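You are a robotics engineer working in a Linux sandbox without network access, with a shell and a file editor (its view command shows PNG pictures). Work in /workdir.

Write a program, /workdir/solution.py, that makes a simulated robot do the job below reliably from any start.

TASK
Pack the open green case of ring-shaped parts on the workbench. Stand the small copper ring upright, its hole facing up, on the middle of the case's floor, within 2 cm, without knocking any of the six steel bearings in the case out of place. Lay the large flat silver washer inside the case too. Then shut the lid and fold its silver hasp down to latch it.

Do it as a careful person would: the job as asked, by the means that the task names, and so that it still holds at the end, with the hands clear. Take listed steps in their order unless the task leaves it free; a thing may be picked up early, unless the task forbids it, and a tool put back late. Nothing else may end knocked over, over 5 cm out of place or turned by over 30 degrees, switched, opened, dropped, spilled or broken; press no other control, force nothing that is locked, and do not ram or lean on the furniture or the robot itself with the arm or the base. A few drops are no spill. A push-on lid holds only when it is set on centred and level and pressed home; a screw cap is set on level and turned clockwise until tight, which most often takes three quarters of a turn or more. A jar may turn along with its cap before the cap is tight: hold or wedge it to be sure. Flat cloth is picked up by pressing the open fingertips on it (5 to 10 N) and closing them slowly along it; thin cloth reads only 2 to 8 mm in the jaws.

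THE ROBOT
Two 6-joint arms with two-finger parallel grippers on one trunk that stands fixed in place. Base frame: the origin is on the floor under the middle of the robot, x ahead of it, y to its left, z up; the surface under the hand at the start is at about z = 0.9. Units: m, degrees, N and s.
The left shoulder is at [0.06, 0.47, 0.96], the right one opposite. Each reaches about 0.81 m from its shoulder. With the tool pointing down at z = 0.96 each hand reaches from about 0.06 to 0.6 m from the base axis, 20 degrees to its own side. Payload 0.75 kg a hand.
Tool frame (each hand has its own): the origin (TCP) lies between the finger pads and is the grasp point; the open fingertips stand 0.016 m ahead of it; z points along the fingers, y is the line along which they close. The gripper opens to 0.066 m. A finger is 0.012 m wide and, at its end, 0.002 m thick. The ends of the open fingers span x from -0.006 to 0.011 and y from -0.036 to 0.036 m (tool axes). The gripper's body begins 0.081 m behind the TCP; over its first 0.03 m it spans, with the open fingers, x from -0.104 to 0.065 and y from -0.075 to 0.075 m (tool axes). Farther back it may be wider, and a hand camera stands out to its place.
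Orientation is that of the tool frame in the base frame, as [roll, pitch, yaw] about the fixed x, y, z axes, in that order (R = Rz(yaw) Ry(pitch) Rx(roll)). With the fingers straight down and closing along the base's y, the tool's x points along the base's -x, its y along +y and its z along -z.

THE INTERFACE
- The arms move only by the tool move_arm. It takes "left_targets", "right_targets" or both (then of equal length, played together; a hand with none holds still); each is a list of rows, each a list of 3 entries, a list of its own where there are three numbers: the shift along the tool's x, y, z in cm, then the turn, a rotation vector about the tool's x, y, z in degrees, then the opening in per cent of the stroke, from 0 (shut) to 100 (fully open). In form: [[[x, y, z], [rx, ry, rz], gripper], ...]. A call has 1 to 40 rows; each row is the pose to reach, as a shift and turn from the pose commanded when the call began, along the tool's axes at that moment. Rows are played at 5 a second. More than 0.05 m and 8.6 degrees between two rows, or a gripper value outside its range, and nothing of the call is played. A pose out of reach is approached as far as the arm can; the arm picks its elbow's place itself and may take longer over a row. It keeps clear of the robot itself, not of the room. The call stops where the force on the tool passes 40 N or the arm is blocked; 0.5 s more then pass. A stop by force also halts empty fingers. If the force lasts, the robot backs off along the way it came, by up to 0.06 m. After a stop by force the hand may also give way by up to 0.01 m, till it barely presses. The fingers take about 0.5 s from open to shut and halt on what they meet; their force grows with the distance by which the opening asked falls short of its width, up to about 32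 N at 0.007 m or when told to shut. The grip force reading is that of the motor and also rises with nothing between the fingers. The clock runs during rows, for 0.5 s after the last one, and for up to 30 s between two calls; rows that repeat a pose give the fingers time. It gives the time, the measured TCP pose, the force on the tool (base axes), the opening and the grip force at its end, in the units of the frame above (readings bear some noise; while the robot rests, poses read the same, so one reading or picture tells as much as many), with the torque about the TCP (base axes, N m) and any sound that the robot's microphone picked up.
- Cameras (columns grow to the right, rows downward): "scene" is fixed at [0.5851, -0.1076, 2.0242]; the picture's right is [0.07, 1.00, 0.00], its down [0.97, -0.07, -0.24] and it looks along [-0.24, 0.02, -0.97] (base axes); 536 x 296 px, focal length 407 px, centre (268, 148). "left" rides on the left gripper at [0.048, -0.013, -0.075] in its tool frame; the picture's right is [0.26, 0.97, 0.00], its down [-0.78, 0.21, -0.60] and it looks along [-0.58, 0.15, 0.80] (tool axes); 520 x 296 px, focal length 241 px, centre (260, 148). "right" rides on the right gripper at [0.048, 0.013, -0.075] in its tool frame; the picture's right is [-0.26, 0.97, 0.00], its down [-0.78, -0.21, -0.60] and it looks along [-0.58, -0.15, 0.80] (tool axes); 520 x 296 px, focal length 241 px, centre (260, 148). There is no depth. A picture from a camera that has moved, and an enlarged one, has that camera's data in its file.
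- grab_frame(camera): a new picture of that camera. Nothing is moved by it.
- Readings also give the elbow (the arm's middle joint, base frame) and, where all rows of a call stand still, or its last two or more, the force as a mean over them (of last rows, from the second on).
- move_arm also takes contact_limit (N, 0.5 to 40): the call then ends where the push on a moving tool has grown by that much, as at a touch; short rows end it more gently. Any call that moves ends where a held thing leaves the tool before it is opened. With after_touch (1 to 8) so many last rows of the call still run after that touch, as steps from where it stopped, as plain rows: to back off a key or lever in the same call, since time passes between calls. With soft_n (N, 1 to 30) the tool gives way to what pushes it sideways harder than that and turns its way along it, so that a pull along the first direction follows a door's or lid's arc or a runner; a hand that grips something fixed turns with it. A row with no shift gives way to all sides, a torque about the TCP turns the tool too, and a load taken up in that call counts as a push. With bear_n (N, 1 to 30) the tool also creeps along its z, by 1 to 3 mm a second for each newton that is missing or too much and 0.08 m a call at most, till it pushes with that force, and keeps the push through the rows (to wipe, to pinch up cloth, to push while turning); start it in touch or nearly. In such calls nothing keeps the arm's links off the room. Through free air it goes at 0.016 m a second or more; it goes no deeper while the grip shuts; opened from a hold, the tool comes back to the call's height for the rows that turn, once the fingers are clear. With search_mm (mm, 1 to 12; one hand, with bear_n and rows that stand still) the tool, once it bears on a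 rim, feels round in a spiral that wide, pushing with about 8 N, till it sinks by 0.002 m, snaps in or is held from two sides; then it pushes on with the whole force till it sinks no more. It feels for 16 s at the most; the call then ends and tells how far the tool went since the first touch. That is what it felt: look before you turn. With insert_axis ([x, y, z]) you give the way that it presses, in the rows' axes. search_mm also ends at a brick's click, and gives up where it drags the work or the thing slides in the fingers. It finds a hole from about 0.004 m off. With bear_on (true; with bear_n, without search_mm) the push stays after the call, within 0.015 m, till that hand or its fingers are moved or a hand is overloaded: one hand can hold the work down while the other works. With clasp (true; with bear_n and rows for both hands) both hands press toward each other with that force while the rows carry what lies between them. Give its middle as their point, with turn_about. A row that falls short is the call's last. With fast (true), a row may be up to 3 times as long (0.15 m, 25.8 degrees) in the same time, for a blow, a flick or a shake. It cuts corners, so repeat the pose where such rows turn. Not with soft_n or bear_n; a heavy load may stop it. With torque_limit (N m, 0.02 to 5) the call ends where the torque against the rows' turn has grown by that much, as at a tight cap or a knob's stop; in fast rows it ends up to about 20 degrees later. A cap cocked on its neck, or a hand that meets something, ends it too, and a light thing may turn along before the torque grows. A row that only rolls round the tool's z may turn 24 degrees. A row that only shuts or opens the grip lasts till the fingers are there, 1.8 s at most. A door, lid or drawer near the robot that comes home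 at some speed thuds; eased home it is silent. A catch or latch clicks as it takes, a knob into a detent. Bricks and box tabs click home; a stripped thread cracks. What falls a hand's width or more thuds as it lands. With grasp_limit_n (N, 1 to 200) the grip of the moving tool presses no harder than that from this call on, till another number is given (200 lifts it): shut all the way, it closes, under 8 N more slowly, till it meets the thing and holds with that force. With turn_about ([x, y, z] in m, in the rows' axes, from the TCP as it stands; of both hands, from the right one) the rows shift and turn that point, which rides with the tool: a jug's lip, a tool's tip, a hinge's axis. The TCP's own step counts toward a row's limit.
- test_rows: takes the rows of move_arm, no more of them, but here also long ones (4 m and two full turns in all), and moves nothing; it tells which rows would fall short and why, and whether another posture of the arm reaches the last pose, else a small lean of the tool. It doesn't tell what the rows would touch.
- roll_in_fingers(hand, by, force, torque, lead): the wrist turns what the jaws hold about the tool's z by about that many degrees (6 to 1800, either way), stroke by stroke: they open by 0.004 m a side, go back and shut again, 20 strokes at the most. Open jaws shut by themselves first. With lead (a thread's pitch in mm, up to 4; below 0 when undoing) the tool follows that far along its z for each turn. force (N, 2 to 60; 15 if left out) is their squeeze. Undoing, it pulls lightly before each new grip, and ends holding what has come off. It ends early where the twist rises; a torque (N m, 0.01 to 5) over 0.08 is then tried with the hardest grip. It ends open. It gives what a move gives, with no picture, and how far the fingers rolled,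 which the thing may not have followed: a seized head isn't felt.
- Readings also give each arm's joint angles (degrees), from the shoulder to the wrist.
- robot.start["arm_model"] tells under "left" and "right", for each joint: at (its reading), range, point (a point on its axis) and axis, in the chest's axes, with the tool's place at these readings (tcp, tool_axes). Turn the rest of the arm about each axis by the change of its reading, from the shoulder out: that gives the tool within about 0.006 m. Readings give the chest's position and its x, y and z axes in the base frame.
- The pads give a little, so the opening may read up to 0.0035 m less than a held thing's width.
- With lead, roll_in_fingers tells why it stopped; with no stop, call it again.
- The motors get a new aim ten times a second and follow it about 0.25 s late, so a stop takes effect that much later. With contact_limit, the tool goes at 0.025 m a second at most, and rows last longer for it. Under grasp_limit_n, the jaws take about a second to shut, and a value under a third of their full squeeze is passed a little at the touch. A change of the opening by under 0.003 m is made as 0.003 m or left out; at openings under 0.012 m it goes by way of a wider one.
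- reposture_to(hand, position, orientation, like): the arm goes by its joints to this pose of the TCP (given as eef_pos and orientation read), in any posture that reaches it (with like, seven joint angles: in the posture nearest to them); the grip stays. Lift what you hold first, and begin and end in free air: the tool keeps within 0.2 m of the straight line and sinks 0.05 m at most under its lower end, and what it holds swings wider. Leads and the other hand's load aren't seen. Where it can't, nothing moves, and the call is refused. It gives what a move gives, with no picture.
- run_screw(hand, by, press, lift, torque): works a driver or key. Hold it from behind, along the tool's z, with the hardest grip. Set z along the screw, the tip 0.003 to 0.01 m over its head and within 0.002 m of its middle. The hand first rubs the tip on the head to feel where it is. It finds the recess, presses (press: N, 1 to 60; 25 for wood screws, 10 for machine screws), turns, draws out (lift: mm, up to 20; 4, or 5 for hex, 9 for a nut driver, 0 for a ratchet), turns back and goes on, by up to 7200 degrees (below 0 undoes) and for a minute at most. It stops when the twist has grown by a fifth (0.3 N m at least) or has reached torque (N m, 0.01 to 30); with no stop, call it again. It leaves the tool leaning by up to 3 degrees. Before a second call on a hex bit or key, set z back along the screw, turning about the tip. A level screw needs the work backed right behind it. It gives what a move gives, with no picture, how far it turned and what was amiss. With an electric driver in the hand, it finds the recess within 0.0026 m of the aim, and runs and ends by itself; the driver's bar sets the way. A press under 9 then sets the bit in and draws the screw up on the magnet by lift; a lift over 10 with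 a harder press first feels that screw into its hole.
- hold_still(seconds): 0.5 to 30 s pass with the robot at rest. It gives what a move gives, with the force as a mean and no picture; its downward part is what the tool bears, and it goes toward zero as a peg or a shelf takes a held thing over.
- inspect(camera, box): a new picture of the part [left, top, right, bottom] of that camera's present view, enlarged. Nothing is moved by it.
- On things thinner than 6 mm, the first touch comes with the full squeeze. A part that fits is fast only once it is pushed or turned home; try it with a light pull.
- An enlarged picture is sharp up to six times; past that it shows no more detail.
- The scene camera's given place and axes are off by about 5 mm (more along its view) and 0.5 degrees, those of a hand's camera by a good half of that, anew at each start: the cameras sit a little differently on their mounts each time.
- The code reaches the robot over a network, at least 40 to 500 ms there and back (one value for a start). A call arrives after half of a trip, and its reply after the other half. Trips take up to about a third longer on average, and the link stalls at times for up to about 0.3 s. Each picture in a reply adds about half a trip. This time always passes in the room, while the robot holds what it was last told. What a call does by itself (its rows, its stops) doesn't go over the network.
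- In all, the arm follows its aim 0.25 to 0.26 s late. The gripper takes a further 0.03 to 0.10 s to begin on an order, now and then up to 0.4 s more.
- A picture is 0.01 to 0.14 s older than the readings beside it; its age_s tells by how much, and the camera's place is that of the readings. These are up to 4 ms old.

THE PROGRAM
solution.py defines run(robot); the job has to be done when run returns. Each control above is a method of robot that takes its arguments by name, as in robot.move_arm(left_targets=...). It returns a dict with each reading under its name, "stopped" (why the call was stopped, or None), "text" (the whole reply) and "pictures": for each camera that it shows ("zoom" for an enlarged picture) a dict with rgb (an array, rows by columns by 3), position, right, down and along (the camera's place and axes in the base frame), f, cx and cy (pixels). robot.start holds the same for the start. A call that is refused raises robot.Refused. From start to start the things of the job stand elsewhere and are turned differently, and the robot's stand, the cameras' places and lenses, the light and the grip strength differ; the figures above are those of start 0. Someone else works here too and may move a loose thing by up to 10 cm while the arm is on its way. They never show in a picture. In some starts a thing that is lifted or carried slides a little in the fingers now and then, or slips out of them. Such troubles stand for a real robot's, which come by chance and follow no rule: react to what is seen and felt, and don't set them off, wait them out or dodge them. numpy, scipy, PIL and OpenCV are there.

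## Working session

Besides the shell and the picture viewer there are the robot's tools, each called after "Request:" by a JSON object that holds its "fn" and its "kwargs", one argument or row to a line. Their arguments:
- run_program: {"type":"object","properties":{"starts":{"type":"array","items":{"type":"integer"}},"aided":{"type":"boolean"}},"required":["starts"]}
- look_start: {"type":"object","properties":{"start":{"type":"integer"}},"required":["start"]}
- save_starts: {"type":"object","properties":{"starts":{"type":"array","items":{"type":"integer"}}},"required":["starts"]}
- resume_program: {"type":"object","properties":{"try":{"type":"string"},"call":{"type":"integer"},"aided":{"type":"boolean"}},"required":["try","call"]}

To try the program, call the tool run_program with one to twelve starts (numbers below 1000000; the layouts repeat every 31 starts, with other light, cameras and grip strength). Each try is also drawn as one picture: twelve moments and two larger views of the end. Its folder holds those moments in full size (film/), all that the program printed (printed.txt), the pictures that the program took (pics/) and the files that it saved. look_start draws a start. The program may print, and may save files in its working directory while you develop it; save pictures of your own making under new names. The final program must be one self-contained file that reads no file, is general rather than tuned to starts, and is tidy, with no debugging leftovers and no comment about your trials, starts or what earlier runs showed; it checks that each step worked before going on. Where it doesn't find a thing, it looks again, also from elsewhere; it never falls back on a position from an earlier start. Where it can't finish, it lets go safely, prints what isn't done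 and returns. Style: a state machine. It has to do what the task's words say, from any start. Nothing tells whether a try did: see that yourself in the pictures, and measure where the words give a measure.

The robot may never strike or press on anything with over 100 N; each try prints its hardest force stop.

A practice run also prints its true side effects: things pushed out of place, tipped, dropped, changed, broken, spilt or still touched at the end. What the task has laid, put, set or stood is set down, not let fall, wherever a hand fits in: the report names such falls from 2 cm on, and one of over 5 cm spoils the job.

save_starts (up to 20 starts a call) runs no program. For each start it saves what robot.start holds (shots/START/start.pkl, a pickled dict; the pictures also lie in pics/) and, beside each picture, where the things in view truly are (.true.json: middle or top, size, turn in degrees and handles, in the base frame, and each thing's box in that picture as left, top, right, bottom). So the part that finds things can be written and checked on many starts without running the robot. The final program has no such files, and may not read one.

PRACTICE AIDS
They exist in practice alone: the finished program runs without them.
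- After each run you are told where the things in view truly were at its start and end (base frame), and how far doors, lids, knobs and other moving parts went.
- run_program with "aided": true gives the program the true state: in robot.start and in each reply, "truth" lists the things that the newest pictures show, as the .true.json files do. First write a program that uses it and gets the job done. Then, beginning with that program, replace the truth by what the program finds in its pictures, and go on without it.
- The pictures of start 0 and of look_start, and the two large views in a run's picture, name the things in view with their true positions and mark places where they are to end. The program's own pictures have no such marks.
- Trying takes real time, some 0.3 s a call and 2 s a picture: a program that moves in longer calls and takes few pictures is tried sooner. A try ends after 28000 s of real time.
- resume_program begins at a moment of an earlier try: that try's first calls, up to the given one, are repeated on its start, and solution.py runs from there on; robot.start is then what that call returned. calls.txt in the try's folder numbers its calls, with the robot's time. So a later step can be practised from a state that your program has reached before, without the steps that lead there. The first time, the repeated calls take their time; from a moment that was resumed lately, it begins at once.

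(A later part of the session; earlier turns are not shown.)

```bash
cd /workdir && cat dev/trace.py sm.py; ls runs
```

```text
# ---- development only
import pickle as _pk, traceback as _tb
np.set_printoptions(precision=1, suppress=True, linewidth=170)
_T = []
def tr(*a): _T.append(' '.join(str(x) for x in a))
class Tap:
    def __init__(s, robot):
        s._r = robot; s.start = robot.start; s.Refused = robot.Refused; s.log = [('start', {}, robot.start)]; s.last = robot.start; s.seen = {}
    def __getattr__(s, name):
        def f(**k):
            try: r = getattr(s._r, name)(**k)
            except s.Refused as e: tr('   ! REFUSED', name, e); s.log.append((name, k, {'refused': str(e)})); raise
            s.log.append((name, k, r))
            if 't' in r: s.last = r
            for t in r.get('truth', []):
                key = t['name'] + (str(np.round(np.array(t['centre'][:2]) / 0.012).astype(int)) if 'ball' in t['name'] else '')
                if any(w in t['name'] for w in ('ferrule', 'fender', 'case')) and 'centre' in t:
                    v = (np.round(np.array(t['centre']) * 1000).astype(int).tolist(), t.get('now', ''), t.get('tilt', ''))
                    if 'hasp' in key or 'lid' in key: v = round(t.get('now', 0))
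                    if s.seen.get(key) != v: s.seen[key] = v; tr('   = truth', len(s.log) - 1, key, v)
            odd = [l for l in r['text'].split('\n') if not l.startswith(('left_', 'right_', 'chest', 't:', 'taken', 'left joints', 'right joints')) and 'times; it has' not in l]
            if odd: tr('   !', len(s.log) - 1, odd)
            return r
        return f
    def save(s): _pk.dump(s.log, open('log.pkl', 'wb'))
def _f(x):
    if isinstance(x, Part): return 'Part(%s %s %.2f)' % (x.foot * 1000, x.lying if x.lying is None else round(x.lying), x.clarity)
    if isinstance(x, Plan): return 'Plan(%.1f %s %s %s %s)' % (x.cost, x.arm.side, np.round(x.take), np.round(x.leave), np.r_[x.gate[:2], x.goal] * 1000)
    if isinstance(x, Case): return 'Case(%s %.1f %.1f)' % (x.middle[:2] * 1000, x.yaw, x.lid)
    if isinstance(x, Kind): return x.name
    if isinstance(x, list): return '[' + ', '.join(map(_f, x)) + ']'
    if isinstance(x, np.ndarray): return str(x * 1000)
    return str(x)
_tap = [None]
def _wrap(owner, name, extra=None):
    f = owner[name] if isinstance(owner, dict) else getattr(owner, name)
    def g(*a, **k):
        r = f(*a, **k); tr(len(_tap[0].log) - 1, 't%.0f' % _tap[0].last['t'], name, extra(a, r) if extra else _f(r)); return r
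    if isinstance(owner, dict): owner[name] = g
    else: setattr(owner, name, g)
for _n in ('survey', 'place_ring', 'place_washer', 'shut_lid', 'latch', 'take', 'carry', 'set_down', 'bearings_in_place', 'case_has_moved', 'hold_lid', 'fold_hasp'): _wrap(Job, _n)
_wrap(Job, 'sightings', lambda a, r: a[1].name + ' ' + _f(r)); _wrap(Planner, 'plan')
for _n in ('find_case', 'find_hasp'): _wrap(globals(), _n)
_wrap(globals(), 'find_bearings', lambda a, r: [np.round(b[:2] * 1000).astype(int).tolist() for b in r])
_wrap(Arm, 'look', lambda a, r: '%s %s %s %s mount %s' % (a[0].side, a[0].placed_at is not None and a[0].placed_at[0] is a[0].read[0], a[0].shift * 1000, np.degrees(rotvec(a[0].twist)), a[0].mount_known))
_wrap(Arm, 'move', lambda a, r: '%s %s to %s err %s %.1f F %s open %.1f' % (a[0].side[0], r, a[-1][0] * 1000, (a[0].pose[0] - a[-1][0]) * 1000, np.degrees(np.linalg.norm(rotvec(a[0].pose[1] @ a[-1][1].T))), np.array(_tap[0].last[a[0].side + '_contact_force']), a[0].opening * 1000))
_wrap(Arm, 'set_grip', lambda a, r: 'open %.1f' % (a[0].opening * 1000)); _wrap(Arm, 'bear_down', lambda a, r: '%s %s' % (a[0].pose[0] * 1000, _tap[0].last[a[0].side + '_contact_force']))
_run = run
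def run(robot):
    _tap[0] = t = Tap(robot)
    try: _run(t)
    except Exception: tr(_tb.format_exc()); raise
    finally: t.save(); open('trace.txt', 'w').write('\n'.join(_T) + '\n')
import sys,glob,pickle,re,numpy as np
np.set_printoptions(precision=0,suppress=True,linewidth=200)
nom=np.array([(x,y) for x in(-40,35) for y in(-80,0,80)])
for run in sorted(sum([glob.glob('runs/%s*'%a) for a in sys.argv[1:]],[])):
    try: log=pickle.load(open(run+'/log.pkl','rb')); T=open(run+'/trace.txt').read()
    except Exception as e: print(run,e); continue
    last={}; worst=0; cases=[]; hasp=None
    for n,k,r in log:
        tr=r.get('truth',[])
        c=[t for t in tr if t['name']=='bearing case']
        for t in tr:
            if t['name']=='bearing case hasp': hasp=t['now']
        if not c: continue
        C=np.array((c[0].get('centre') or c[0]['top'])[:2]); yaw=np.radians(c[0]['yaw']+90); cases.append(np.r_[C*1000,np.degrees(yaw)])
        M=np.array([[np.cos(yaw),np.sin(yaw)],[-np.sin(yaw),np.cos(yaw)]])
        for t in tr:
            if t['name'] in('copper ferrule','fender washer'): last[t['name'][:6]]='%d,%d z%d t%d'%(*(M@(np.array(t['centre'][:2])-C)*1000),round(t['centre'][2]*1000),t['tilt'])
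            if t['name']=='ball bearing': worst=max(worst,np.linalg.norm(M@(np.array(t['centre'][:2])-C)*1000-nom,axis=1).min())
    s='R %s W %s bear %.0f case %s hasp %.1f'%(last.get('copper'),last.get('fender'),worst,cases[-1]-cases[0],hasp) if len(cases)>3 else ''
    t=max(r.get('t',0) for n,k,r in log)
    print(run[5:],'t%.0f'%t,'plans',len(re.findall(' plan ',T)),'slip',T.count('left the tool'),'miss',T.count('take False'),'stops',len(re.findall('stopped|out of reach|REFUSED',T))-T.count('left the tool'),'nolook',len(re.findall(r'look \w+ False',T)),'moved',T.count('moved True'),'lid',T.count('shut_lid shut_lid'),'latch',len(re.findall(r'\d latch \w+\n',T)),s,'|',open(run+'/printed.txt').read().strip().replace('Done: the ring and the washer are in the case, the lid is shut and the hasp is latched.','ok')[-200:])
002_start1
004_start0
005_start0
005_start8
006_start0
007_start8
008_start1
008_start4
009_start1
009_start4
010_start1
010_start4
011_start4
012_start4
013_start1
013_start8
014_start1
015_start0
015_start2
015_start3
015_start4
015_start5
015_start6
016_start0
016_start11
016_start12
016_start16
016_start3
016_start5
016_start7
016_start9
017_start5
017_start7
018_start10
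018_start11
018_start13
018_start14
018_start17
018_start18
018_start2
018_start4
022_start14
022_start42
022_start45
022_start62
022_start67
022_start75
022_start76
022_start80
023_start106
023_start107
023_start138
023_start45
023_start76
```

Request:
{"fn": "run_program", "kwargs": {
  "starts": [15,19,20,21,22,23,24,25,26,27,28,29],
  "aided": true
}}

```text
start 15: the program ran to its end; ended at 152 s after 95 calls; force stops 0; side effects: none; picture: runs/024_start15/film.png
truly, at the start (base frame, m): copper ferrule middle [0.381, -0.213, 0.908], turned 68.0 degrees; bearing case top [0.45, 0.05, 0.905], turned -90.0 degrees; ball bearing middle [0.41, 0.05, 0.908], turned -87.0 degrees; ball bearing middle [0.485, 0.05, 0.908], turned -95.0 degrees; fender washer middle [0.463, 0.364, 0.901], turned -13.0 degrees; bearing case lid middle [0.57, 0.049, 1.027], turned to 110.0 degrees (shut 0.0, open 110.0); bearing case hasp middle [0.606, 0.05, 1.125], turned to 80.0 degrees (shut 0.0, open 80.0); brass knob middle [0.4, -0.28, 0.913], turned 0.0 degrees; moisture meter switch middle [0.577, 0.421, 0.93], slid to -0.0 (shut 0.0, open 0.012); moisture meter middle [0.569, 0.468, 0.913], turned 100.0 degrees; started nail middle [0.62, -0.35, 0.975], slid to 0.0 (shut 0.0, open 0.025); cordless driver chuck middle [0.63, 0.276, 1.094], turned to -0.0 degrees (shut 0.0, open 360.0); walnut serving board middle [0.63, -0.56, 0.91], turned 90.0 degrees; bar clamp middle [0.6, 0.759, 0.912], turned 0.0 degrees; ball bearing middle [0.41, 0.13, 0.908], turned -93.0 degrees; shelf beam middle [0.62, -0.27, 0.93], turned 90.0 degrees
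truly, at the end (base frame, m): bearing case lid middle [0.457, 0.05, 0.954], turned to -0.0 degrees (shut 0.0, open 110.0); bearing case hasp middle [0.369, 0.056, 0.94], turned to -0.0 degrees (shut 0.0, open 80.0); brass knob middle [0.4, -0.28, 0.913], turned 0.0 degrees; moisture meter switch middle [0.577, 0.421, 0.93], slid to -0.0 (shut 0.0, open 0.012); moisture meter middle [0.569, 0.468, 0.913], turned 100.0 degrees
truly, parts that move: bearing case lid turns from 0 (shut) to 110 (open) degrees: 110 at the start, -0 to 110 on the way, -0 at the end; bearing case hasp turns from 0 (shut) to 80 (open) degrees: 80 at the start, -0 to 80 on the way, -0 at the end; moisture meter switch slides from 0 (shut) to 12 (open) mm: -0 at the start, -0 to -0 on the way, -0 at the end; started nail slides from 0 (shut) to 25 (open) mm: 0 at the start, 0 to 0 on the way, 0 at the end; cordless driver chuck turns from 0 (shut) to 360 (open) degrees: -0 at the start, -0 to -0 on the way, -0 at the end
Done: the ring and the washer are in the case, the lid is shut and the hasp is latched.

start 19: the program ran to its end; ended at 218 s after 155 calls; force stops 0; side effects: none; picture: runs/024_start19/film.png
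truly, at the start (base frame, m): copper ferrule middle [0.36, -0.217, 0.908], turned -121.0 degrees; bearing case top [0.45, 0.1, 0.905], turned -90.0 degrees; ball bearing middle [0.41, 0.1, 0.908], turned -87.0 degrees; ball bearing middle [0.485, 0.1, 0.908], turned -95.0 degrees; fender washer middle [0.507, 0.389, 0.901], turned 83.0 degrees; bearing case lid middle [0.57, 0.099, 1.027], turned to 110.0 degrees (shut 0.0, open 110.0); bearing case hasp middle [0.606, 0.1, 1.125], turned to 80.0 degrees (shut 0.0, open 80.0); brass knob middle [0.4, -0.23, 0.913], turned 0.0 degrees; moisture meter switch middle [0.577, 0.471, 0.93], slid to -0.0 (shut 0.0, open 0.012); cordless driver chuck middle [0.63, 0.326, 1.094], turned to -0.0 degrees (shut 0.0, open 360.0); moisture meter middle [0.569, 0.518, 0.913], turned 100.0 degrees; ball bearing middle [0.41, 0.18, 0.908], turned -93.0 degrees; walnut serving board middle [0.63, -0.51, 0.91], turned 90.0 degrees; ball bearing middle [0.485, 0.18, 0.908], turned -95.0 degrees; cordless driver trigger middle [0.684, 0.316, 1.051], slid to -0.0 (shut 0.0, open 0.008); north top bench drawer middle [0.479, 0.595, 0.77], slid to 0.0 (shut 0.0, open 0.38)
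truly, at the end (base frame, m): bearing case lid middle [0.459, 0.102, 0.954], turned to -0.0 degrees (shut 0.0, open 110.0); bearing case hasp middle [0.371, 0.107, 0.94], turned to -0.0 degrees (shut 0.0, open 80.0); brass knob middle [0.4, -0.23, 0.913], turned 0.0 degrees; moisture meter switch middle [0.577, 0.471, 0.93], slid to -0.0 (shut 0.0, open 0.012); moisture meter middle [0.569, 0.518, 0.913], turned 100.0 degrees; cordless driver chuck middle [0.63, 0.326, 1.094], turned to -0.0 degrees (shut 0.0, open 360.0)
truly, parts that move: bearing case lid turns from 0 (shut) to 110 (open) degrees: 110 at the start, -0 to 110 on the way, -0 at the end; bearing case hasp turns from 0 (shut) to 80 (open) degrees: 80 at the start, -0 to 80 on the way, -0 at the end; moisture meter switch slides from 0 (shut) to 12 (open) mm: -0 at the start, -0 to -0 on the way, -0 at the end; cordless driver chuck turns from 0 (shut) to 360 (open) degrees: -0 at the start, -0 to -0 on the way, -0 at the end; cordless driver trigger slides from 0 (shut) to 8 (open) mm: -0 at the start, -0 to -0 on the way, -0 at the end; north top bench drawer slides from 0 (shut) to 380 (open) mm: 0 at the start, 0 to 0 on the way, 0 at the end; started nail slides from 0 (shut) to 25 (open) mm: 0 at the start, 0 to 0 on the way, 0 at the end; centre top bench drawer slides from 0 (shut) to 380 (open) mm: 0 at the start, 0 to 0 on the way, 0 at the end
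Done: the ring and the washer are in the case, the lid is shut and the hasp is latched.

start 20: the program ran to its end; ended at 153 s after 106 calls; force stops 0; side effects: none; picture: runs/024_start20/film.png
truly, at the start (base frame, m): copper ferrule middle [0.345, -0.286, 0.908], turned 99.0 degrees; bearing case top [0.45, 0.05, 0.905], turned -90.0 degrees; ball bearing middle [0.41, 0.05, 0.908], turned -87.0 degrees; ball bearing middle [0.485, 0.05, 0.908], turned -95.0 degrees; fender washer middle [0.42, 0.219, 0.901], turned 22.0 degrees; bearing case lid middle [0.57, 0.049, 1.027], turned to 110.0 degrees (shut 0.0, open 110.0); bearing case hasp middle [0.606, 0.05, 1.125], turned to 80.0 degrees (shut 0.0, open 80.0); brass knob middle [0.4, -0.28, 0.913], turned 0.0 degrees; moisture meter switch middle [0.577, 0.421, 0.93], slid to -0.0 (shut 0.0, open 0.012); moisture meter middle [0.569, 0.468, 0.913], turned 100.0 degrees; started nail middle [0.62, -0.35, 0.975], slid to 0.0 (shut 0.0, open 0.025); cordless driver chuck middle [0.63, 0.276, 1.094], turned to -0.0 degrees (shut 0.0, open 360.0); walnut serving board middle [0.63, -0.56, 0.91], turned 90.0 degrees; south top bench drawer middle [0.479, -0.435, 0.77], slid to -0.0 (shut 0.0, open 0.38); bar clamp middle [0.6, 0.759, 0.912], turned 0.0 degrees; ball bearing middle [0.41, 0.13, 0.908], turned -93.0 degrees
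truly, at the end (base frame, m): bearing case lid middle [0.458, 0.05, 0.954], turned to -0.0 degrees (shut 0.0, open 110.0); bearing case hasp middle [0.37, 0.055, 0.94], turned to -0.0 degrees (shut 0.0, open 80.0); brass knob middle [0.4, -0.28, 0.913], turned 0.0 degrees
truly, parts that move: bearing case lid turns from 0 (shut) to 110 (open) degrees: 110 at the start, -0 to 110 on the way, -0 at the end; bearing case hasp turns from 0 (shut) to 80 (open) degrees: 80 at the start, -0 to 80 on the way, -0 at the end; moisture meter switch slides from 0 (shut) to 12 (open) mm: -0 at the start, -0 to -0 on the way, -0 at the end; started nail slides from 0 (shut) to 25 (open) mm: 0 at the start, 0 to 0 on the way, 0 at the end; cordless driver chuck turns from 0 (shut) to 360 (open) degrees: -0 at the start, -0 to -0 on the way, -0 at the end; south top bench drawer slides from 0 (shut) to 380 (open) mm: -0 at the start, -0 to -0 on the way, -0 at the end; centre top bench drawer slides from 0 (shut) to 380 (open) mm: 0 at the start, 0 to 0 on the way, 0 at the end; old nail slides from 0 (shut) to 25 (open) mm: 16 at the start, 16 to 16 on the way, 16 at the end
Done: the ring and the washer are in the case, the lid is shut and the hasp is latched.

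start 21: the program ran to its end; ended at 182 s after 110 calls; force stops 0; side effects: none; picture: runs/024_start21/film.png
truly, at the start (base frame, m): bearing case top [0.45, 0.05, 0.905], turned -90.0 degrees; ball bearing middle [0.41, 0.05, 0.908], turned -87.0 degrees; ball bearing middle [0.485, 0.05, 0.908], turned -95.0 degrees; fender washer middle [0.383, 0.297, 0.901], turned -163.0 degrees; bearing case lid middle [0.57, 0.049, 1.027], turned to 110.0 degrees (shut 0.0, open 110.0); bearing case hasp middle [0.606, 0.05, 1.125], turned to 80.0 degrees (shut 0.0, open 80.0); brass knob middle [0.4, -0.28, 0.913], turned 0.0 degrees; moisture meter switch middle [0.577, 0.421, 0.93], slid to -0.0 (shut 0.0, open 0.012); moisture meter middle [0.569, 0.468, 0.913], turned 100.0 degrees; started nail middle [0.62, -0.35, 0.975], slid to 0.0 (shut 0.0, open 0.025); cordless driver chuck middle [0.63, 0.276, 1.094], turned to -0.0 degrees (shut 0.0, open 360.0); walnut serving board middle [0.63, -0.56, 0.91], turned 90.0 degrees; south top bench drawer middle [0.479, -0.435, 0.77], slid to -0.0 (shut 0.0, open 0.38); bar clamp middle [0.6, 0.759, 0.912], turned 0.0 degrees; north top bench drawer middle [0.479, 0.545, 0.77], slid to 0.0 (shut 0.0, open 0.38); ball bearing middle [0.41, 0.13, 0.908], turned -93.0 degrees
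truly, at the end (base frame, m): bearing case lid middle [0.459, 0.053, 0.954], turned to -0.0 degrees (shut 0.0, open 110.0); bearing case hasp middle [0.371, 0.056, 0.94], turned to -0.0 degrees (shut 0.0, open 80.0); brass knob middle [0.4, -0.28, 0.913], turned 0.0 degrees; moisture meter switch middle [0.577, 0.421, 0.93], slid to -0.0 (shut 0.0, open 0.012); moisture meter middle [0.569, 0.468, 0.913], turned 100.0 degrees
truly, parts that move: bearing case lid turns from 0 (shut) to 110 (open) degrees: 110 at the start, -0 to 110 on the way, -0 at the end; bearing case hasp turns from 0 (shut) to 80 (open) degrees: 80 at the start, -0 to 80 on the way, -0 at the end; moisture meter switch slides from 0 (shut) to 12 (open) mm: -0 at the start, -0 to -0 on the way, -0 at the end; started nail slides from 0 (shut) to 25 (open) mm: 0 at the start, 0 to 0 on the way, 0 at the end; cordless driver chuck turns from 0 (shut) to 360 (open) degrees: -0 at the start, -0 to -0 on the way, -0 at the end; south top bench drawer slides from 0 (shut) to 380 (open) mm: -0 at the start, -0 to -0 on the way, -0 at the end; north top bench drawer slides from 0 (shut) to 380 (open) mm: 0 at the start, 0 to 0 on the way, 0 at the end; centre top bench drawer slides from 0 (shut) to 380 (open) mm: 0 at the start, 0 to 0 on the way, 0 at the end
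Done: the ring and the washer are in the case, the lid is shut and the hasp is latched.

start 22: the program ran to its end; ended at 150 s after 96 calls; force stops 0; side effects: none; picture: runs/024_start22/film.png
truly, at the start (base frame, m): bearing case top [0.45, 0.05, 0.905], turned -90.0 degrees; ball bearing middle [0.41, 0.05, 0.908], turned -87.0 degrees; ball bearing middle [0.485, 0.05, 0.908], turned -95.0 degrees; fender washer middle [0.459, 0.343, 0.901], turned -86.0 degrees; bearing case lid middle [0.57, 0.049, 1.027], turned to 110.0 degrees (shut 0.0, open 110.0); bearing case hasp middle [0.606, 0.05, 1.125], turned to 80.0 degrees (shut 0.0, open 80.0); brass knob middle [0.4, -0.28, 0.913], turned 0.0 degrees; moisture meter switch middle [0.577, 0.421, 0.93], slid to -0.0 (shut 0.0, open 0.012); moisture meter middle [0.569, 0.468, 0.913], turned 100.0 degrees; started nail middle [0.62, -0.35, 0.975], slid to 0.0 (shut 0.0, open 0.025); cordless driver chuck middle [0.63, 0.276, 1.094], turned to -0.0 degrees (shut 0.0, open 360.0); walnut serving board middle [0.63, -0.56, 0.91], turned 90.0 degrees; bar clamp middle [0.6, 0.759, 0.912], turned 0.0 degrees; ball bearing middle [0.41, 0.13, 0.908], turned -93.0 degrees; shelf beam middle [0.62, -0.27, 0.93], turned 90.0 degrees; cordless driver direction switch middle [0.691, 0.269, 1.07], slid to 0.0 (shut 0.0, open 0.008)
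truly, at the end (base frame, m): bearing case lid middle [0.457, 0.05, 0.954], turned to -0.0 degrees (shut 0.0, open 110.0); bearing case hasp middle [0.369, 0.055, 0.94], turned to -0.0 degrees (shut 0.0, open 80.0); brass knob middle [0.4, -0.28, 0.913], turned 0.0 degrees; moisture meter middle [0.569, 0.468, 0.913], turned 100.0 degrees; moisture meter switch middle [0.577, 0.421, 0.93], slid to -0.0 (shut 0.0, open 0.012)
truly, parts that move: bearing case lid turns from 0 (shut) to 110 (open) degrees: 110 at the start, -0 to 110 on the way, -0 at the end; bearing case hasp turns from 0 (shut) to 80 (open) degrees: 80 at the start, -0 to 80 on the way, -0 at the end; moisture meter switch slides from 0 (shut) to 12 (open) mm: -0 at the start, -0 to -0 on the way, -0 at the end; started nail slides from 0 (shut) to 25 (open) mm: 0 at the start, 0 to 0 on the way, 0 at the end; cordless driver chuck turns from 0 (shut) to 360 (open) degrees: -0 at the start, -0 to -0 on the way, -0 at the end; cordless driver direction switch slides from 0 (shut) to 8 (open) mm: 0 at the start, 0 to 0 on the way, 0 at the end; centre top bench drawer slides from 0 (shut) to 380 (open) mm: 0 at the start, 0 to 0 on the way, 0 at the end; first hinge screw slides from 0 (shut) to 16 (open) mm: 0 at the start, 0 to 0 on the way, 0 at the end
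Done: the ring and the washer are in the case, the lid is shut and the hasp is latched.

start 23: the program ran to its end; ended at 199 s after 116 calls; force stops 0; side effects: none; picture: runs/024_start23/film.png
truly, at the start (base frame, m): bearing case top [0.45, 0.1, 0.905], turned -90.0 degrees; ball bearing middle [0.41, 0.1, 0.908], turned -87.0 degrees; ball bearing middle [0.485, 0.1, 0.908], turned -95.0 degrees; fender washer middle [0.314, 0.378, 0.901], turned 103.0 degrees; bearing case lid middle [0.57, 0.099, 1.027], turned to 110.0 degrees (shut 0.0, open 110.0); bearing case hasp middle [0.606, 0.1, 1.125], turned to 80.0 degrees (shut 0.0, open 80.0); brass knob middle [0.4, -0.23, 0.913], turned 0.0 degrees; moisture meter switch middle [0.577, 0.471, 0.93], slid to -0.0 (shut 0.0, open 0.012); moisture meter middle [0.569, 0.518, 0.913], turned 100.0 degrees; ball bearing middle [0.41, 0.18, 0.908], turned -93.0 degrees; walnut serving board middle [0.63, -0.51, 0.91], turned 90.0 degrees; ball bearing middle [0.485, 0.18, 0.908], turned -95.0 degrees; north top bench drawer middle [0.479, 0.595, 0.77], slid to 0.0 (shut 0.0, open 0.38)
truly, at the end (base frame, m): bearing case lid middle [0.458, 0.101, 0.954], turned to -0.0 degrees (shut 0.0, open 110.0); bearing case hasp middle [0.37, 0.106, 0.94], turned to -0.0 degrees (shut 0.0, open 80.0); brass knob middle [0.4, -0.23, 0.913], turned 0.0 degrees
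truly, parts that move: bearing case lid turns from 0 (shut) to 110 (open) degrees: 110 at the start, -0 to 110 on the way, -0 at the end; bearing case hasp turns from 0 (shut) to 80 (open) degrees: 80 at the start, -0 to 80 on the way, -0 at the end; moisture meter switch slides from 0 (shut) to 12 (open) mm: -0 at the start, -0 to -0 on the way, -0 at the end; north top bench drawer slides from 0 (shut) to 380 (open) mm: 0 at the start, 0 to 0 on the way, 0 at the end; centre top bench drawer slides from 0 (shut) to 380 (open) mm: 0 at the start, 0 to 0 on the way, 0 at the end; started nail slides from 0 (shut) to 25 (open) mm: 0 at the start, 0 to 0 on the way, 0 at the end
Done: the ring and the washer are in the case, the lid is shut and the hasp is latched.

start 24: the program ran to its end; ended at 146 s after 92 calls; force stops 0; side effects: none; picture: runs/024_start24/film.png
truly, at the start (base frame, m): copper ferrule middle [0.495, -0.284, 0.908], turned -117.0 degrees; bearing case top [0.45, -0.05, 0.905], turned -90.0 degrees; ball bearing middle [0.41, -0.05, 0.908], turned -87.0 degrees; ball bearing middle [0.485, -0.05, 0.908], turned -95.0 degrees; fender washer middle [0.339, 0.24, 0.901], turned 91.0 degrees; bearing case lid middle [0.57, -0.051, 1.027], turned to 110.0 degrees (shut 0.0, open 110.0); bearing case hasp middle [0.606, -0.05, 1.125], turned to 80.0 degrees (shut 0.0, open 80.0); brass knob middle [0.4, -0.38, 0.913], turned 0.0 degrees; started nail middle [0.62, -0.45, 0.975], slid to 0.0 (shut 0.0, open 0.025); bar clamp middle [0.6, 0.659, 0.912], turned 0.0 degrees; moisture meter middle [0.569, 0.368, 0.913], turned 100.0 degrees; bar clamp jaw middle [0.555, 0.656, 0.912], slid to -0.0 (shut 0.0, open 0.16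); shelf beam middle [0.62, -0.37, 0.93], turned 90.0 degrees; bar clamp pad middle [0.547, 0.69, 0.912], slid to 0.0 (shut 0.0, open 0.024); ball bearing middle [0.41, -0.13, 0.908], turned -95.0 degrees; cordless driver chuck middle [0.63, 0.176, 1.094], turned to -0.0 degrees (shut 0.0, open 360.0)
truly, at the end (base frame, m): bearing case lid middle [0.455, -0.048, 0.954], turned to -0.0 degrees (shut 0.0, open 110.0); bearing case hasp middle [0.366, -0.047, 0.94], turned to -0.0 degrees (shut 0.0, open 80.0); brass knob middle [0.4, -0.38, 0.913], turned 0.0 degrees
truly, parts that move: bearing case lid turns from 0 (shut) to 110 (open) degrees: 110 at the start, -0 to 110 on the way, -0 at the end; bearing case hasp turns from 0 (shut) to 80 (open) degrees: 80 at the start, -0 to 80 on the way, -0 at the end; started nail slides from 0 (shut) to 25 (open) mm: 0 at the start, 0 to 0 on the way, 0 at the end; bar clamp jaw slides from 0 (shut) to 160 (open) mm: -0 at the start, -0 to -0 on the way, -0 at the end; bar clamp pad slides from 0 (shut) to 24 (open) mm: 0 at the start, 0 to 0 on the way, 0 at the end; cordless driver chuck turns from 0 (shut) to 360 (open) degrees: -0 at the start, -0 to -0 on the way, -0 at the end; moisture meter switch slides from 0 (shut) to 12 (open) mm: -0 at the start, -0 to -0 on the way, -0 at the end; centre top bench drawer slides from 0 (shut) to 380 (open) mm: 0 at the start, 0 to 0 on the way, 0 at the end
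Done: the ring and the washer are in the case, the lid is shut and the hasp is latched.

start 25: the program ran to its end; ended at 170 s after 123 calls; force stops 0; side effects: none; picture: runs/024_start25/film.png
truly, at the start (base frame, m): copper ferrule middle [0.381, -0.182, 0.908], turned 163.0 degrees; bearing case top [0.45, 0.05, 0.905], turned -90.0 degrees; ball bearing middle [0.41, 0.05, 0.908], turned -87.0 degrees; ball bearing middle [0.485, 0.05, 0.908], turned -95.0 degrees; fender washer middle [0.313, 0.307, 0.901], turned -141.0 degrees; bearing case lid middle [0.57, 0.049, 1.027], turned to 110.0 degrees (shut 0.0, open 110.0); bearing case hasp middle [0.606, 0.05, 1.125], turned to 80.0 degrees (shut 0.0, open 80.0); brass knob middle [0.4, -0.28, 0.913], turned 0.0 degrees; moisture meter switch middle [0.577, 0.421, 0.93], slid to -0.0 (shut 0.0, open 0.012); moisture meter middle [0.569, 0.468, 0.913], turned 100.0 degrees; started nail middle [0.62, -0.35, 0.975], slid to 0.0 (shut 0.0, open 0.025); cordless driver chuck middle [0.63, 0.276, 1.094], turned to -0.0 degrees (shut 0.0, open 360.0); walnut serving board middle [0.63, -0.56, 0.91], turned 90.0 degrees; south top bench drawer middle [0.479, -0.435, 0.77], slid to -0.0 (shut 0.0, open 0.38); bar clamp middle [0.6, 0.759, 0.912], turned 0.0 degrees; north top bench drawer middle [0.479, 0.545, 0.77], slid to 0.0 (shut 0.0, open 0.38)
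truly, at the end (base frame, m): bearing case lid middle [0.46, 0.048, 0.954], turned to -0.0 degrees (shut 0.0, open 110.0); bearing case hasp middle [0.372, 0.053, 0.94], turned to -0.0 degrees (shut 0.0, open 80.0); brass knob middle [0.4, -0.28, 0.913], turned 0.0 degrees; moisture meter switch middle [0.577, 0.421, 0.93], slid to -0.0 (shut 0.0, open 0.012); moisture meter middle [0.569, 0.468, 0.913], turned 100.0 degrees
truly, parts that move: bearing case lid turns from 0 (shut) to 110 (open) degrees: 110 at the start, -0 to 110 on the way, -0 at the end; bearing case hasp turns from 0 (shut) to 80 (open) degrees: 80 at the start, -0 to 80 on the way, -0 at the end; moisture meter switch slides from 0 (shut) to 12 (open) mm: -0 at the start, -0 to -0 on the way, -0 at the end; started nail slides from 0 (shut) to 25 (open) mm: 0 at the start, 0 to 0 on the way, 0 at the end; cordless driver chuck turns from 0 (shut) to 360 (open) degrees: -0 at the start, -0 to -0 on the way, -0 at the end; south top bench drawer slides from 0 (shut) to 380 (open) mm: -0 at the start, -0 to -0 on the way, -0 at the end; north top bench drawer slides from 0 (shut) to 380 (open) mm: 0 at the start, 0 to 0 on the way, 0 at the end; centre top bench drawer slides from 0 (shut) to 380 (open) mm: 0 at the start, 0 to 0 on the way, 0 at the end
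Done: the ring and the washer are in the case, the lid is shut and the hasp is latched.

start 26: the program ran to its end; ended at 161 s after 95 calls; force stops 0; side effects: none; picture: runs/024_start26/film.png
truly, at the start (base frame, m): copper ferrule middle [0.334, -0.174, 0.908], turned 178.0 degrees; bearing case top [0.45, 0.05, 0.905], turned -90.0 degrees; ball bearing middle [0.41, 0.05, 0.908], turned -87.0 degrees; ball bearing middle [0.485, 0.05, 0.908], turned -95.0 degrees; fender washer middle [0.42, 0.312, 0.901], turned -30.0 degrees; bearing case lid middle [0.57, 0.049, 1.027], turned to 110.0 degrees (shut 0.0, open 110.0); bearing case hasp middle [0.606, 0.05, 1.125], turned to 80.0 degrees (shut 0.0, open 80.0); brass knob middle [0.4, -0.28, 0.913], turned 0.0 degrees; moisture meter switch middle [0.577, 0.421, 0.93], slid to -0.0 (shut 0.0, open 0.012); moisture meter middle [0.569, 0.468, 0.913], turned 100.0 degrees; cordless driver chuck middle [0.63, 0.276, 1.094], turned to -0.0 degrees (shut 0.0, open 360.0); walnut serving board middle [0.63, -0.56, 0.91], turned 90.0 degrees; bar clamp middle [0.6, 0.759, 0.912], turned 0.0 degrees; north top bench drawer middle [0.479, 0.545, 0.77], slid to 0.0 (shut 0.0, open 0.38); ball bearing middle [0.41, 0.13, 0.908], turned -93.0 degrees; shelf beam middle [0.62, -0.27, 0.93], turned 90.0 degrees
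truly, at the end (base frame, m): bearing case lid middle [0.46, 0.049, 0.954], turned to -0.0 degrees (shut 0.0, open 110.0); bearing case hasp middle [0.371, 0.055, 0.94], turned to -0.0 degrees (shut 0.0, open 80.0); brass knob middle [0.4, -0.28, 0.913], turned 0.0 degrees; moisture meter middle [0.569, 0.468, 0.913], turned 100.0 degrees; moisture meter switch middle [0.577, 0.421, 0.93], slid to -0.0 (shut 0.0, open 0.012)
truly, parts that move: bearing case lid turns from 0 (shut) to 110 (open) degrees: 110 at the start, -0 to 110 on the way, -0 at the end; bearing case hasp turns from 0 (shut) to 80 (open) degrees: 80 at the start, -0 to 80 on the way, -0 at the end; moisture meter switch slides from 0 (shut) to 12 (open) mm: -0 at the start, -0 to -0 on the way, -0 at the end; cordless driver chuck turns from 0 (shut) to 360 (open) degrees: -0 at the start, -0 to -0 on the way, -0 at the end; north top bench drawer slides from 0 (shut) to 380 (open) mm: 0 at the start, 0 to 0 on the way, 0 at the end; old nail slides from 0 (shut) to 25 (open) mm: 16 at the start, 16 to 16 on the way, 16 at the end; centre top bench drawer slides from 0 (shut) to 380 (open) mm: 0 at the start, 0 to 0 on the way, 0 at the end
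Done: the ring and the washer are in the case, the lid is shut and the hasp is latched.

start 27: the program ran to its end; ended at 176 s after 113 calls; force stops 0; side effects: none; picture: runs/024_start27/film.png
truly, at the start (base frame, m): bearing case top [0.45, 0.05, 0.905], turned -90.0 degrees; ball bearing middle [0.41, 0.05, 0.908], turned -87.0 degrees; ball bearing middle [0.485, 0.05, 0.908], turned -95.0 degrees; fender washer middle [0.444, 0.294, 0.901], turned 24.0 degrees; bearing case lid middle [0.57, 0.049, 1.027], turned to 110.0 degrees (shut 0.0, open 110.0); bearing case hasp middle [0.606, 0.05, 1.125], turned to 80.0 degrees (shut 0.0, open 80.0); brass knob middle [0.4, -0.28, 0.913], turned 0.0 degrees; moisture meter switch middle [0.577, 0.421, 0.93], slid to -0.0 (shut 0.0, open 0.012); moisture meter middle [0.569, 0.468, 0.913], turned 100.0 degrees; started nail middle [0.62, -0.35, 0.975], slid to 0.0 (shut 0.0, open 0.025); cordless driver chuck middle [0.63, 0.276, 1.094], turned to -0.0 degrees (shut 0.0, open 360.0); walnut serving board middle [0.63, -0.56, 0.91], turned 90.0 degrees; south top bench drawer middle [0.479, -0.435, 0.77], slid to -0.0 (shut 0.0, open 0.38); bar clamp middle [0.6, 0.759, 0.912], turned 0.0 degrees; north top bench drawer middle [0.479, 0.545, 0.77], slid to 0.0 (shut 0.0, open 0.38); ball bearing middle [0.41, 0.13, 0.908], turned -93.0 degrees
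truly, at the end (base frame, m): bearing case lid middle [0.463, 0.05, 0.954], turned to -0.0 degrees (shut 0.0, open 110.0); bearing case hasp middle [0.374, 0.055, 0.94], turned to -0.0 degrees (shut 0.0, open 80.0); brass knob middle [0.4, -0.28, 0.913], turned 0.0 degrees; moisture meter switch middle [0.577, 0.421, 0.93], slid to -0.0 (shut 0.0, open 0.012); moisture meter middle [0.569, 0.468, 0.913], turned 100.0 degrees
truly, parts that move: bearing case lid turns from 0 (shut) to 110 (open) degrees: 110 at the start, -0 to 110 on the way, -0 at the end; bearing case hasp turns from 0 (shut) to 80 (open) degrees: 80 at the start, -0 to 80 on the way, -0 at the end; moisture meter switch slides from 0 (shut) to 12 (open) mm: -0 at the start, -0 to -0 on the way, -0 at the end; started nail slides from 0 (shut) to 25 (open) mm: 0 at the start, 0 to 0 on the way, 0 at the end; cordless driver chuck turns from 0 (shut) to 360 (open) degrees: -0 at the start, -0 to -0 on the way, -0 at the end; south top bench drawer slides from 0 (shut) to 380 (open) mm: -0 at the start, -0 to -0 on the way, -0 at the end; north top bench drawer slides from 0 (shut) to 380 (open) mm: 0 at the start, 0 to 0 on the way, 0 at the end; centre top bench drawer slides from 0 (shut) to 380 (open) mm: 0 at the start, 0 to 0 on the way, 0 at the end
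Done: the ring and the washer are in the case, the lid is shut and the hasp is latched.

start 28: the program ran to its end; ended at 153 s after 96 calls; force stops 0; side effects: none; picture: runs/024_start28/film.png
truly, at the start (base frame, m): copper ferrule middle [0.418, -0.232, 0.908], turned 139.0 degrees; bearing case top [0.45, 0.05, 0.905], turned -90.0 degrees; ball bearing middle [0.485, 0.05, 0.908], turned -95.0 degrees; fender washer middle [0.38, 0.401, 0.901], turned -170.0 degrees; bearing case lid middle [0.57, 0.049, 1.027], turned to 110.0 degrees (shut 0.0, open 110.0); bearing case hasp middle [0.606, 0.05, 1.125], turned to 80.0 degrees (shut 0.0, open 80.0); brass knob middle [0.4, -0.28, 0.913], turned 0.0 degrees; moisture meter switch middle [0.577, 0.421, 0.93], slid to -0.0 (shut 0.0, open 0.012); moisture meter middle [0.569, 0.468, 0.913], turned 100.0 degrees; started nail middle [0.62, -0.35, 0.975], slid to 0.0 (shut 0.0, open 0.025); cordless driver chuck middle [0.63, 0.276, 1.094], turned to -0.0 degrees (shut 0.0, open 360.0); walnut serving board middle [0.63, -0.56, 0.91], turned 90.0 degrees; bar clamp middle [0.6, 0.759, 0.912], turned 0.0 degrees; ball bearing middle [0.41, 0.13, 0.908], turned -93.0 degrees; shelf beam middle [0.62, -0.27, 0.93], turned 90.0 degrees
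truly, at the end (base frame, m): bearing case lid middle [0.457, 0.05, 0.954], turned to -0.0 degrees (shut 0.0, open 110.0); bearing case hasp middle [0.369, 0.054, 0.94], turned to -0.0 degrees (shut 0.0, open 80.0); brass knob middle [0.4, -0.28, 0.913], turned 0.0 degrees; moisture meter switch middle [0.577, 0.421, 0.93], slid to -0.0 (shut 0.0, open 0.012); moisture meter middle [0.569, 0.468, 0.913], turned 100.0 degrees
truly, parts that move: bearing case lid turns from 0 (shut) to 110 (open) degrees: 110 at the start, -0 to 110 on the way, -0 at the end; bearing case hasp turns from 0 (shut) to 80 (open) degrees: 80 at the start, -0 to 80 on the way, -0 at the end; moisture meter switch slides from 0 (shut) to 12 (open) mm: -0 at the start, -0 to -0 on the way, -0 at the end; started nail slides from 0 (shut) to 25 (open) mm: 0 at the start, 0 to 0 on the way, 0 at the end; cordless driver chuck turns from 0 (shut) to 360 (open) degrees: -0 at the start, -0 to -0 on the way, -0 at the end; old nail slides from 0 (shut) to 25 (open) mm: 16 at the start, 16 to 16 on the way, 16 at the end
Done: the ring and the washer are in the case, the lid is shut and the hasp is latched.

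start 29: the program ran to its end; ended at 236 s after 152 calls; force stops 0; side effects: none; picture: runs/024_start29/film.png
truly, at the start (base frame, m): copper ferrule middle [0.39, -0.113, 0.908], turned -94.0 degrees; bearing case top [0.45, 0.1, 0.905], turned -90.0 degrees; ball bearing middle [0.41, 0.1, 0.908], turned -87.0 degrees; ball bearing middle [0.485, 0.1, 0.908], turned -95.0 degrees; fender washer middle [0.427, 0.359, 0.901], turned 134.0 degrees; bearing case lid middle [0.57, 0.099, 1.027], turned to 110.0 degrees (shut 0.0, open 110.0); bearing case hasp middle [0.606, 0.1, 1.125], turned to 80.0 degrees (shut 0.0, open 80.0); brass knob middle [0.4, -0.23, 0.913], turned 0.0 degrees; moisture meter switch middle [0.577, 0.471, 0.93], slid to -0.0 (shut 0.0, open 0.012); cordless driver chuck middle [0.63, 0.326, 1.094], turned to -0.0 degrees (shut 0.0, open 360.0); moisture meter middle [0.569, 0.518, 0.913], turned 100.0 degrees; ball bearing middle [0.41, 0.18, 0.908], turned -93.0 degrees; walnut serving board middle [0.63, -0.51, 0.91], turned 90.0 degrees; ball bearing middle [0.485, 0.18, 0.908], turned -95.0 degrees; cordless driver trigger middle [0.684, 0.316, 1.051], slid to -0.0 (shut 0.0, open 0.008); cordless driver direction switch middle [0.691, 0.319, 1.07], slid to 0.0 (shut 0.0, open 0.008)
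truly, at the end (base frame, m): bearing case lid middle [0.462, 0.101, 0.954], turned to -0.0 degrees (shut 0.0, open 110.0); bearing case hasp middle [0.374, 0.106, 0.94], turned to -0.0 degrees (shut 0.0, open 80.0); brass knob middle [0.4, -0.23, 0.913], turned 0.0 degrees; moisture meter switch middle [0.577, 0.471, 0.93], slid to -0.0 (shut 0.0, open 0.012); moisture meter middle [0.569, 0.518, 0.913], turned 100.0 degrees; cordless driver chuck middle [0.63, 0.326, 1.094], turned to -0.0 degrees (shut 0.0, open 360.0)
truly, parts that move: bearing case lid turns from 0 (shut) to 110 (open) degrees: 110 at the start, -0 to 110 on the way, -0 at the end; bearing case hasp turns from 0 (shut) to 80 (open) degrees: 80 at the start, -0 to 80 on the way, -0 at the end; moisture meter switch slides from 0 (shut) to 12 (open) mm: -0 at the start, -0 to -0 on the way, -0 at the end; cordless driver chuck turns from 0 (shut) to 360 (open) degrees: -0 at the start, -0 to -0 on the way, -0 at the end; cordless driver trigger slides from 0 (shut) to 8 (open) mm: -0 at the start, -0 to -0 on the way, -0 at the end; cordless driver direction switch slides from 0 (shut) to 8 (open) mm: 0 at the start, 0 to 0 on the way, 0 at the end; centre top bench drawer slides from 0 (shut) to 380 (open) mm: 0 at the start, 0 to 0 on the way, 0 at the end; centre middle bench drawer slides from 0 (shut) to 380 (open) mm: 0 at the start, 0 to 0 on the way, 0 at the end
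Done: the ring and the washer are in the case, the lid is shut and the hasp is latched.
```

```bash
cd /workdir && python sm.py 024
```

```text
024_start15 t152 plans 2 slip 0 miss 0 stops 0 nolook 0 moved 0 lid 1 latch 1 R 2,2 z913 t0 W 0,46 z906 t0 bear 1 case [ 8.  1. -3.] hasp -0.0 | ok
024_start19 t218 plans 5 slip 2 miss 0 stops 0 nolook 0 moved 0 lid 1 latch 1 R 1,0 z913 t0 W -3,46 z906 t0 bear 1 case [10.  3. -2.] hasp -0.0 | ok
024_start20 t153 plans 3 slip 0 miss 1 stops 0 nolook 1 moved 0 lid 1 latch 1 R 2,0 z913 t0 W -1,41 z906 t0 bear 1 case [ 9.  1. -3.] hasp -0.0 | ok
024_start21 t182 plans 3 slip 0 miss 1 stops 0 nolook 1 moved 0 lid 1 latch 1 R 2,2 z913 t0 W 0,52 z906 t0 bear 1 case [10.  3. -2.] hasp -0.0 | ok
024_start22 t150 plans 2 slip 0 miss 0 stops 0 nolook 0 moved 0 lid 1 latch 1 R 0,3 z913 t0 W 0,40 z906 t0 bear 1 case [ 8.  0. -3.] hasp -0.0 | ok
024_start23 t199 plans 3 slip 0 miss 0 stops 0 nolook 0 moved 0 lid 1 latch 1 R 2,0 z913 t0 W 0,50 z906 t0 bear 1 case [ 9.  2. -3.] hasp -0.0 | ok
024_start24 t146 plans 2 slip 0 miss 0 stops 0 nolook 0 moved 0 lid 1 latch 1 R -4,0 z913 t0 W -1,46 z906 t0 bear 1 case [6. 3. 0.] hasp -0.0 | ok
024_start25 t170 plans 4 slip 1 miss 1 stops 0 nolook 0 moved 0 lid 1 latch 1 R 4,0 z913 t0 W 0,43 z906 t0 bear 1 case [11. -1. -3.] hasp -0.0 | ok
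024_start26 t161 plans 2 slip 0 miss 0 stops 0 nolook 1 moved 0 lid 1 latch 1 R 0,2 z913 t0 W 0,49 z906 t0 bear 1 case [10.  0. -3.] hasp -0.0 | ok
024_start27 t176 plans 3 slip 0 miss 1 stops 0 nolook 1 moved 0 lid 1 latch 1 R 2,1 z913 t0 W -3,42 z906 t0 bear 1 case [14.  1. -3.] hasp -0.0 | ok
024_start28 t153 plans 2 slip 0 miss 0 stops 0 nolook 0 moved 0 lid 1 latch 1 R 2,1 z913 t0 W 0,47 z906 t0 bear 1 case [ 8.  1. -2.] hasp -0.0 | ok
024_start29 t236 plans 5 slip 1 miss 1 stops 0 nolook 1 moved 0 lid 1 latch 1 R 3,0 z913 t0 W -2,44 z906 t180 bear 1 case [13.  1. -3.] hasp -0.0 | ok
```

View /workdir/runs/024_start29/film.png

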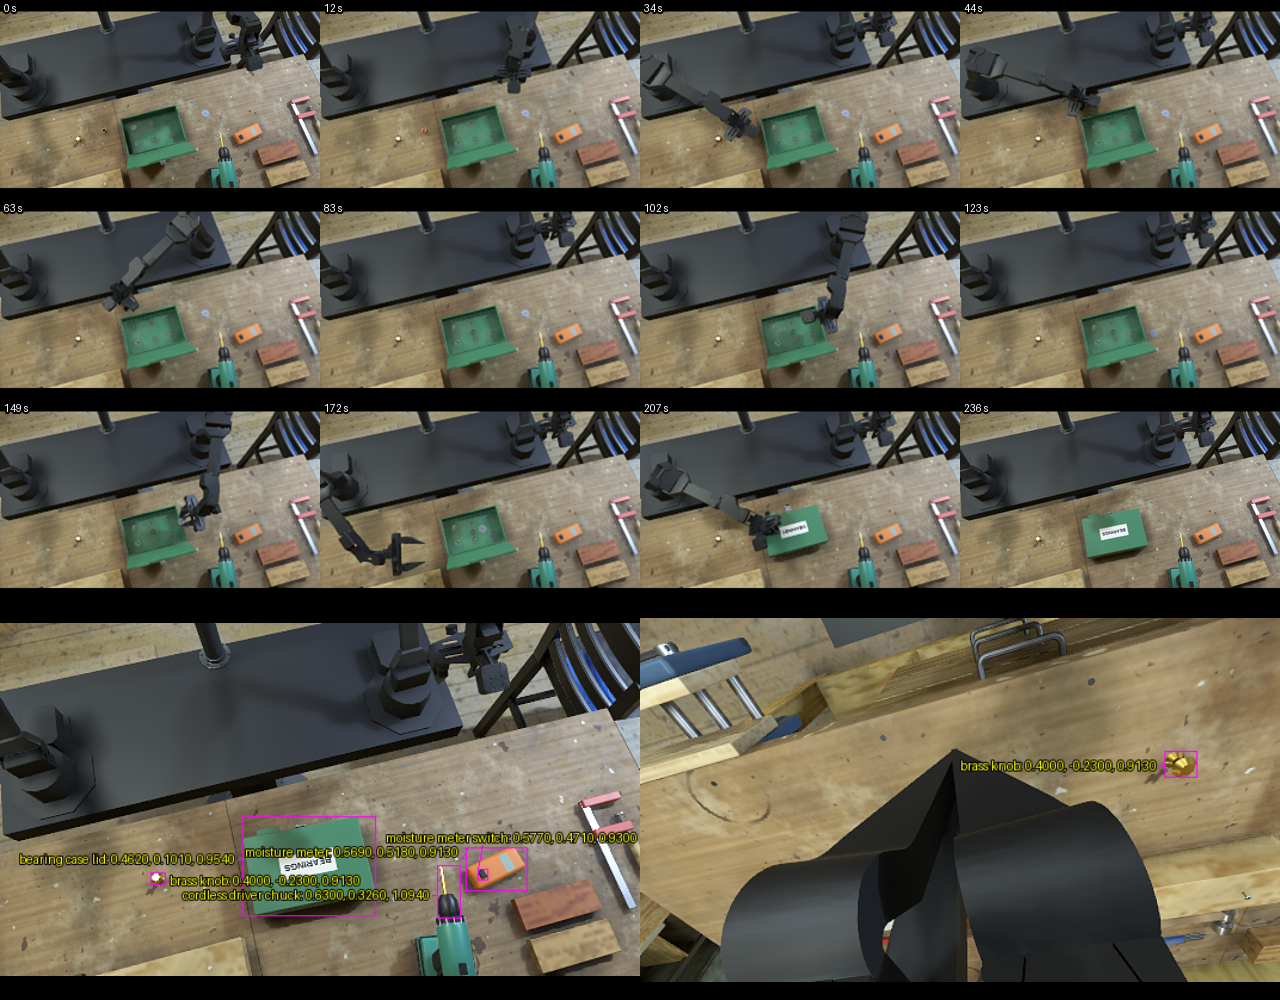

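```bash
cd /workdir && for s in 29 19 25; do echo == $s; grep -E "plan |take |carry |set_down |left the tool|truth.*(ferrule|fender)|False" runs/024_start$s/trace.txt | grep -v case_has_moved | cut -c1-170 | awk '!/truth/ || (NR%3==0)' | head -45; done
```

```text
== 29
22 t23 plan Plan(0.2 right [45 10] [60 10] [300. -20. 300. -20. 900.])
29 t35 take True
   = truth 30 copper ferrule ([388, -109, 969], '', 1)
33 t41 carry True
36 t46 set_down True
40 t52 plan Plan(0.6 left [300  18] [345  18] [365.8  11.5 450.6  91.8 905. ])
47 t64 take True
   = truth 51 copper ferrule ([366, 18, 972], '', 0)
51 t68 look left False [ -1.8 -12.2  -2.6] [ 0.  -1.2  0.5] mount True
52 t71 carry True
   = truth 55 copper ferrule ([454, 99, 913], '', 0)
55 t76 set_down True
61 t83 plan Plan(0.3 left [345  10] [270  10] [450.2 221.7 448.5 139.7 905. ])
   = truth 70 fender washer ([430, 359, 901], '', 0)
70 t96 take True
   = truth 72 fender washer ([434, 275, 901], '', 180)
   ! 72 ['stopped in row 16 (left hand): the held thing left the tool; the commanded pose is now the measured one']
72 t102 move l False to [450.2 219.2 986. ] err [ 1.3  1.  -4.2] 0.1 F [-3.2  1.7 -0.8] open 0.0
72 t102 carry False
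84 t107 plan Plan(0.5 left [285  10] [270  10] [450.1 221.7 448.3 139.7 905. ])
88 t117 take False
99 t123 plan Plan(3.9 left [135 -25] [ 90 -25] [450.2 221.8 446.4 137.8 905. ])
108 t144 take True
   = truth 109 fender washer ([505, 280, 969], '', 180)
   = truth 113 fender washer ([446, 148, 967], '', 178)
113 t151 carry True
   = truth 115 fender washer ([447, 145, 906], '', 180)
116 t157 set_down True
   = truth 140 copper ferrule ([456, 101, 913], '', 0)
   = truth 141 fender washer ([450, 148, 906], '', 180)
   = truth 145 fender washer ([464, 147, 906], '', 180)
== 19
22 t20 plan Plan(0.1 right [0 0] [60  0] [300. -40. 300. -40. 900.])
28 t30 take True
   = truth 29 copper ferrule ([361, -220, 971], '', 0)
32 t36 carry True
   = truth 35 copper ferrule ([304, -43, 908], '', 0)
35 t42 set_down True
39 t47 plan Plan(0.7 left [300  18] [345  18] [361.4  22.5 446.3 102.6 905. ])
45 t58 take True
   = truth 49 copper ferrule ([365, 20, 973], '', 0)
50 t64 carry True
   = truth 51 copper ferrule ([450, 99, 929], '', 0)
53 t69 set_down True
59 t75 plan Plan(3.2 left [210 -25] [ 90 -25] [446.1 232.7 442.2 148.7 905. ])
67 t89 take True
   = truth 68 fender washer ([506, 385, 973], '', 0)
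   ! 69 ['stopped in row 11 (left hand): the held thing left the tool; the commanded pose is now the measured one']
69 t94 move l False to [446.1 239.3 986. ] err [-50.  113.    2.8] 167.6 F [ 4.1 -1.9  3.3] open 0.0
69 t94 carry False
81 t98 plan Plan(0.3 left [345   0] [270   0] [446.  232.6 442.2 148.6 905. ])
   = truth 89 fender washer ([412, 355, 901], '', 0)
89 t112 take True
   = truth 91 fender washer ([396, 330, 901], '', 0)
   ! 91 ['stopped in row 6 (left hand): the held thing left the tool; the commanded pose is now the measured one']
91 t116 move l False to [446.  229.4 986. ] err [-51.8  78.1  -2.9] 45.5 F [ 0.6 -1.2  0.4] open 0.0
91 t116 carry False
103 t120 plan Plan(0.3 left [330   0] [270   0] [446.2 232.7 442.3 148.7 905. ])
111 t134 take True
   = truth 116 fender washer ([446, 147, 967], '', 0)
116 t141 carry True
   = truth 118 fender washer ([445, 147, 906], '', 1)
119 t145 set_down True
   = truth 143 fender washer ([445, 148, 906], '', 0)
   = truth 145 fender washer ([446, 151, 906], '', 0)
== 25
21 t20 plan Plan(4.7 right [45 35] [75 35] [458.8 -73.5 458.9  56.5 905. ])
27 t29 take True
   = truth 28 copper ferrule ([382, -184, 971], '', 2)
32 t35 carry True
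   = truth 35 copper ferrule ([454, 50, 913], '', 0)
35 t41 set_down True
41 t48 plan Plan(0.5 left [330  10] [315  10] [458.9 186.5 454.9 104.5 905. ])
   = truth 44 fender washer ([370, 320, 901], '', 0)
45 t53 take False
55 t57 plan Plan(0.5 left [345  10] [315  10] [459.  186.5 454.9 104.5 905. ])
64 t71 take True
   = truth 65 fender washer ([377, 316, 901], '', 0)
   ! 65 ['stopped in row 5 (left hand): the held thing left the tool; the commanded pose is now the measured one']
65 t73 move l False to [380.9 325.4 986. ] err [ -0.9   0.7 -12.7] 0.3 F [ 2.2 -0.4  2.1] open 0.0
65 t73 carry False
70 t77 plan Plan(0.5 left [330  10] [315  10] [458.9 186.4 454.8 104.4 905. ])
78 t87 take True
   = truth 83 fender washer ([452, 96, 962], '', 1)
83 t93 carry True
   = truth 85 fender washer ([451, 93, 906], '', 1)
86 t97 set_down True
   = truth 111 copper ferrule ([456, 51, 913], '', 0)
   = truth 115 fender washer ([452, 95, 906], '', 0)
   = truth 120 copper ferrule ([466, 49, 913], '', 0)
```

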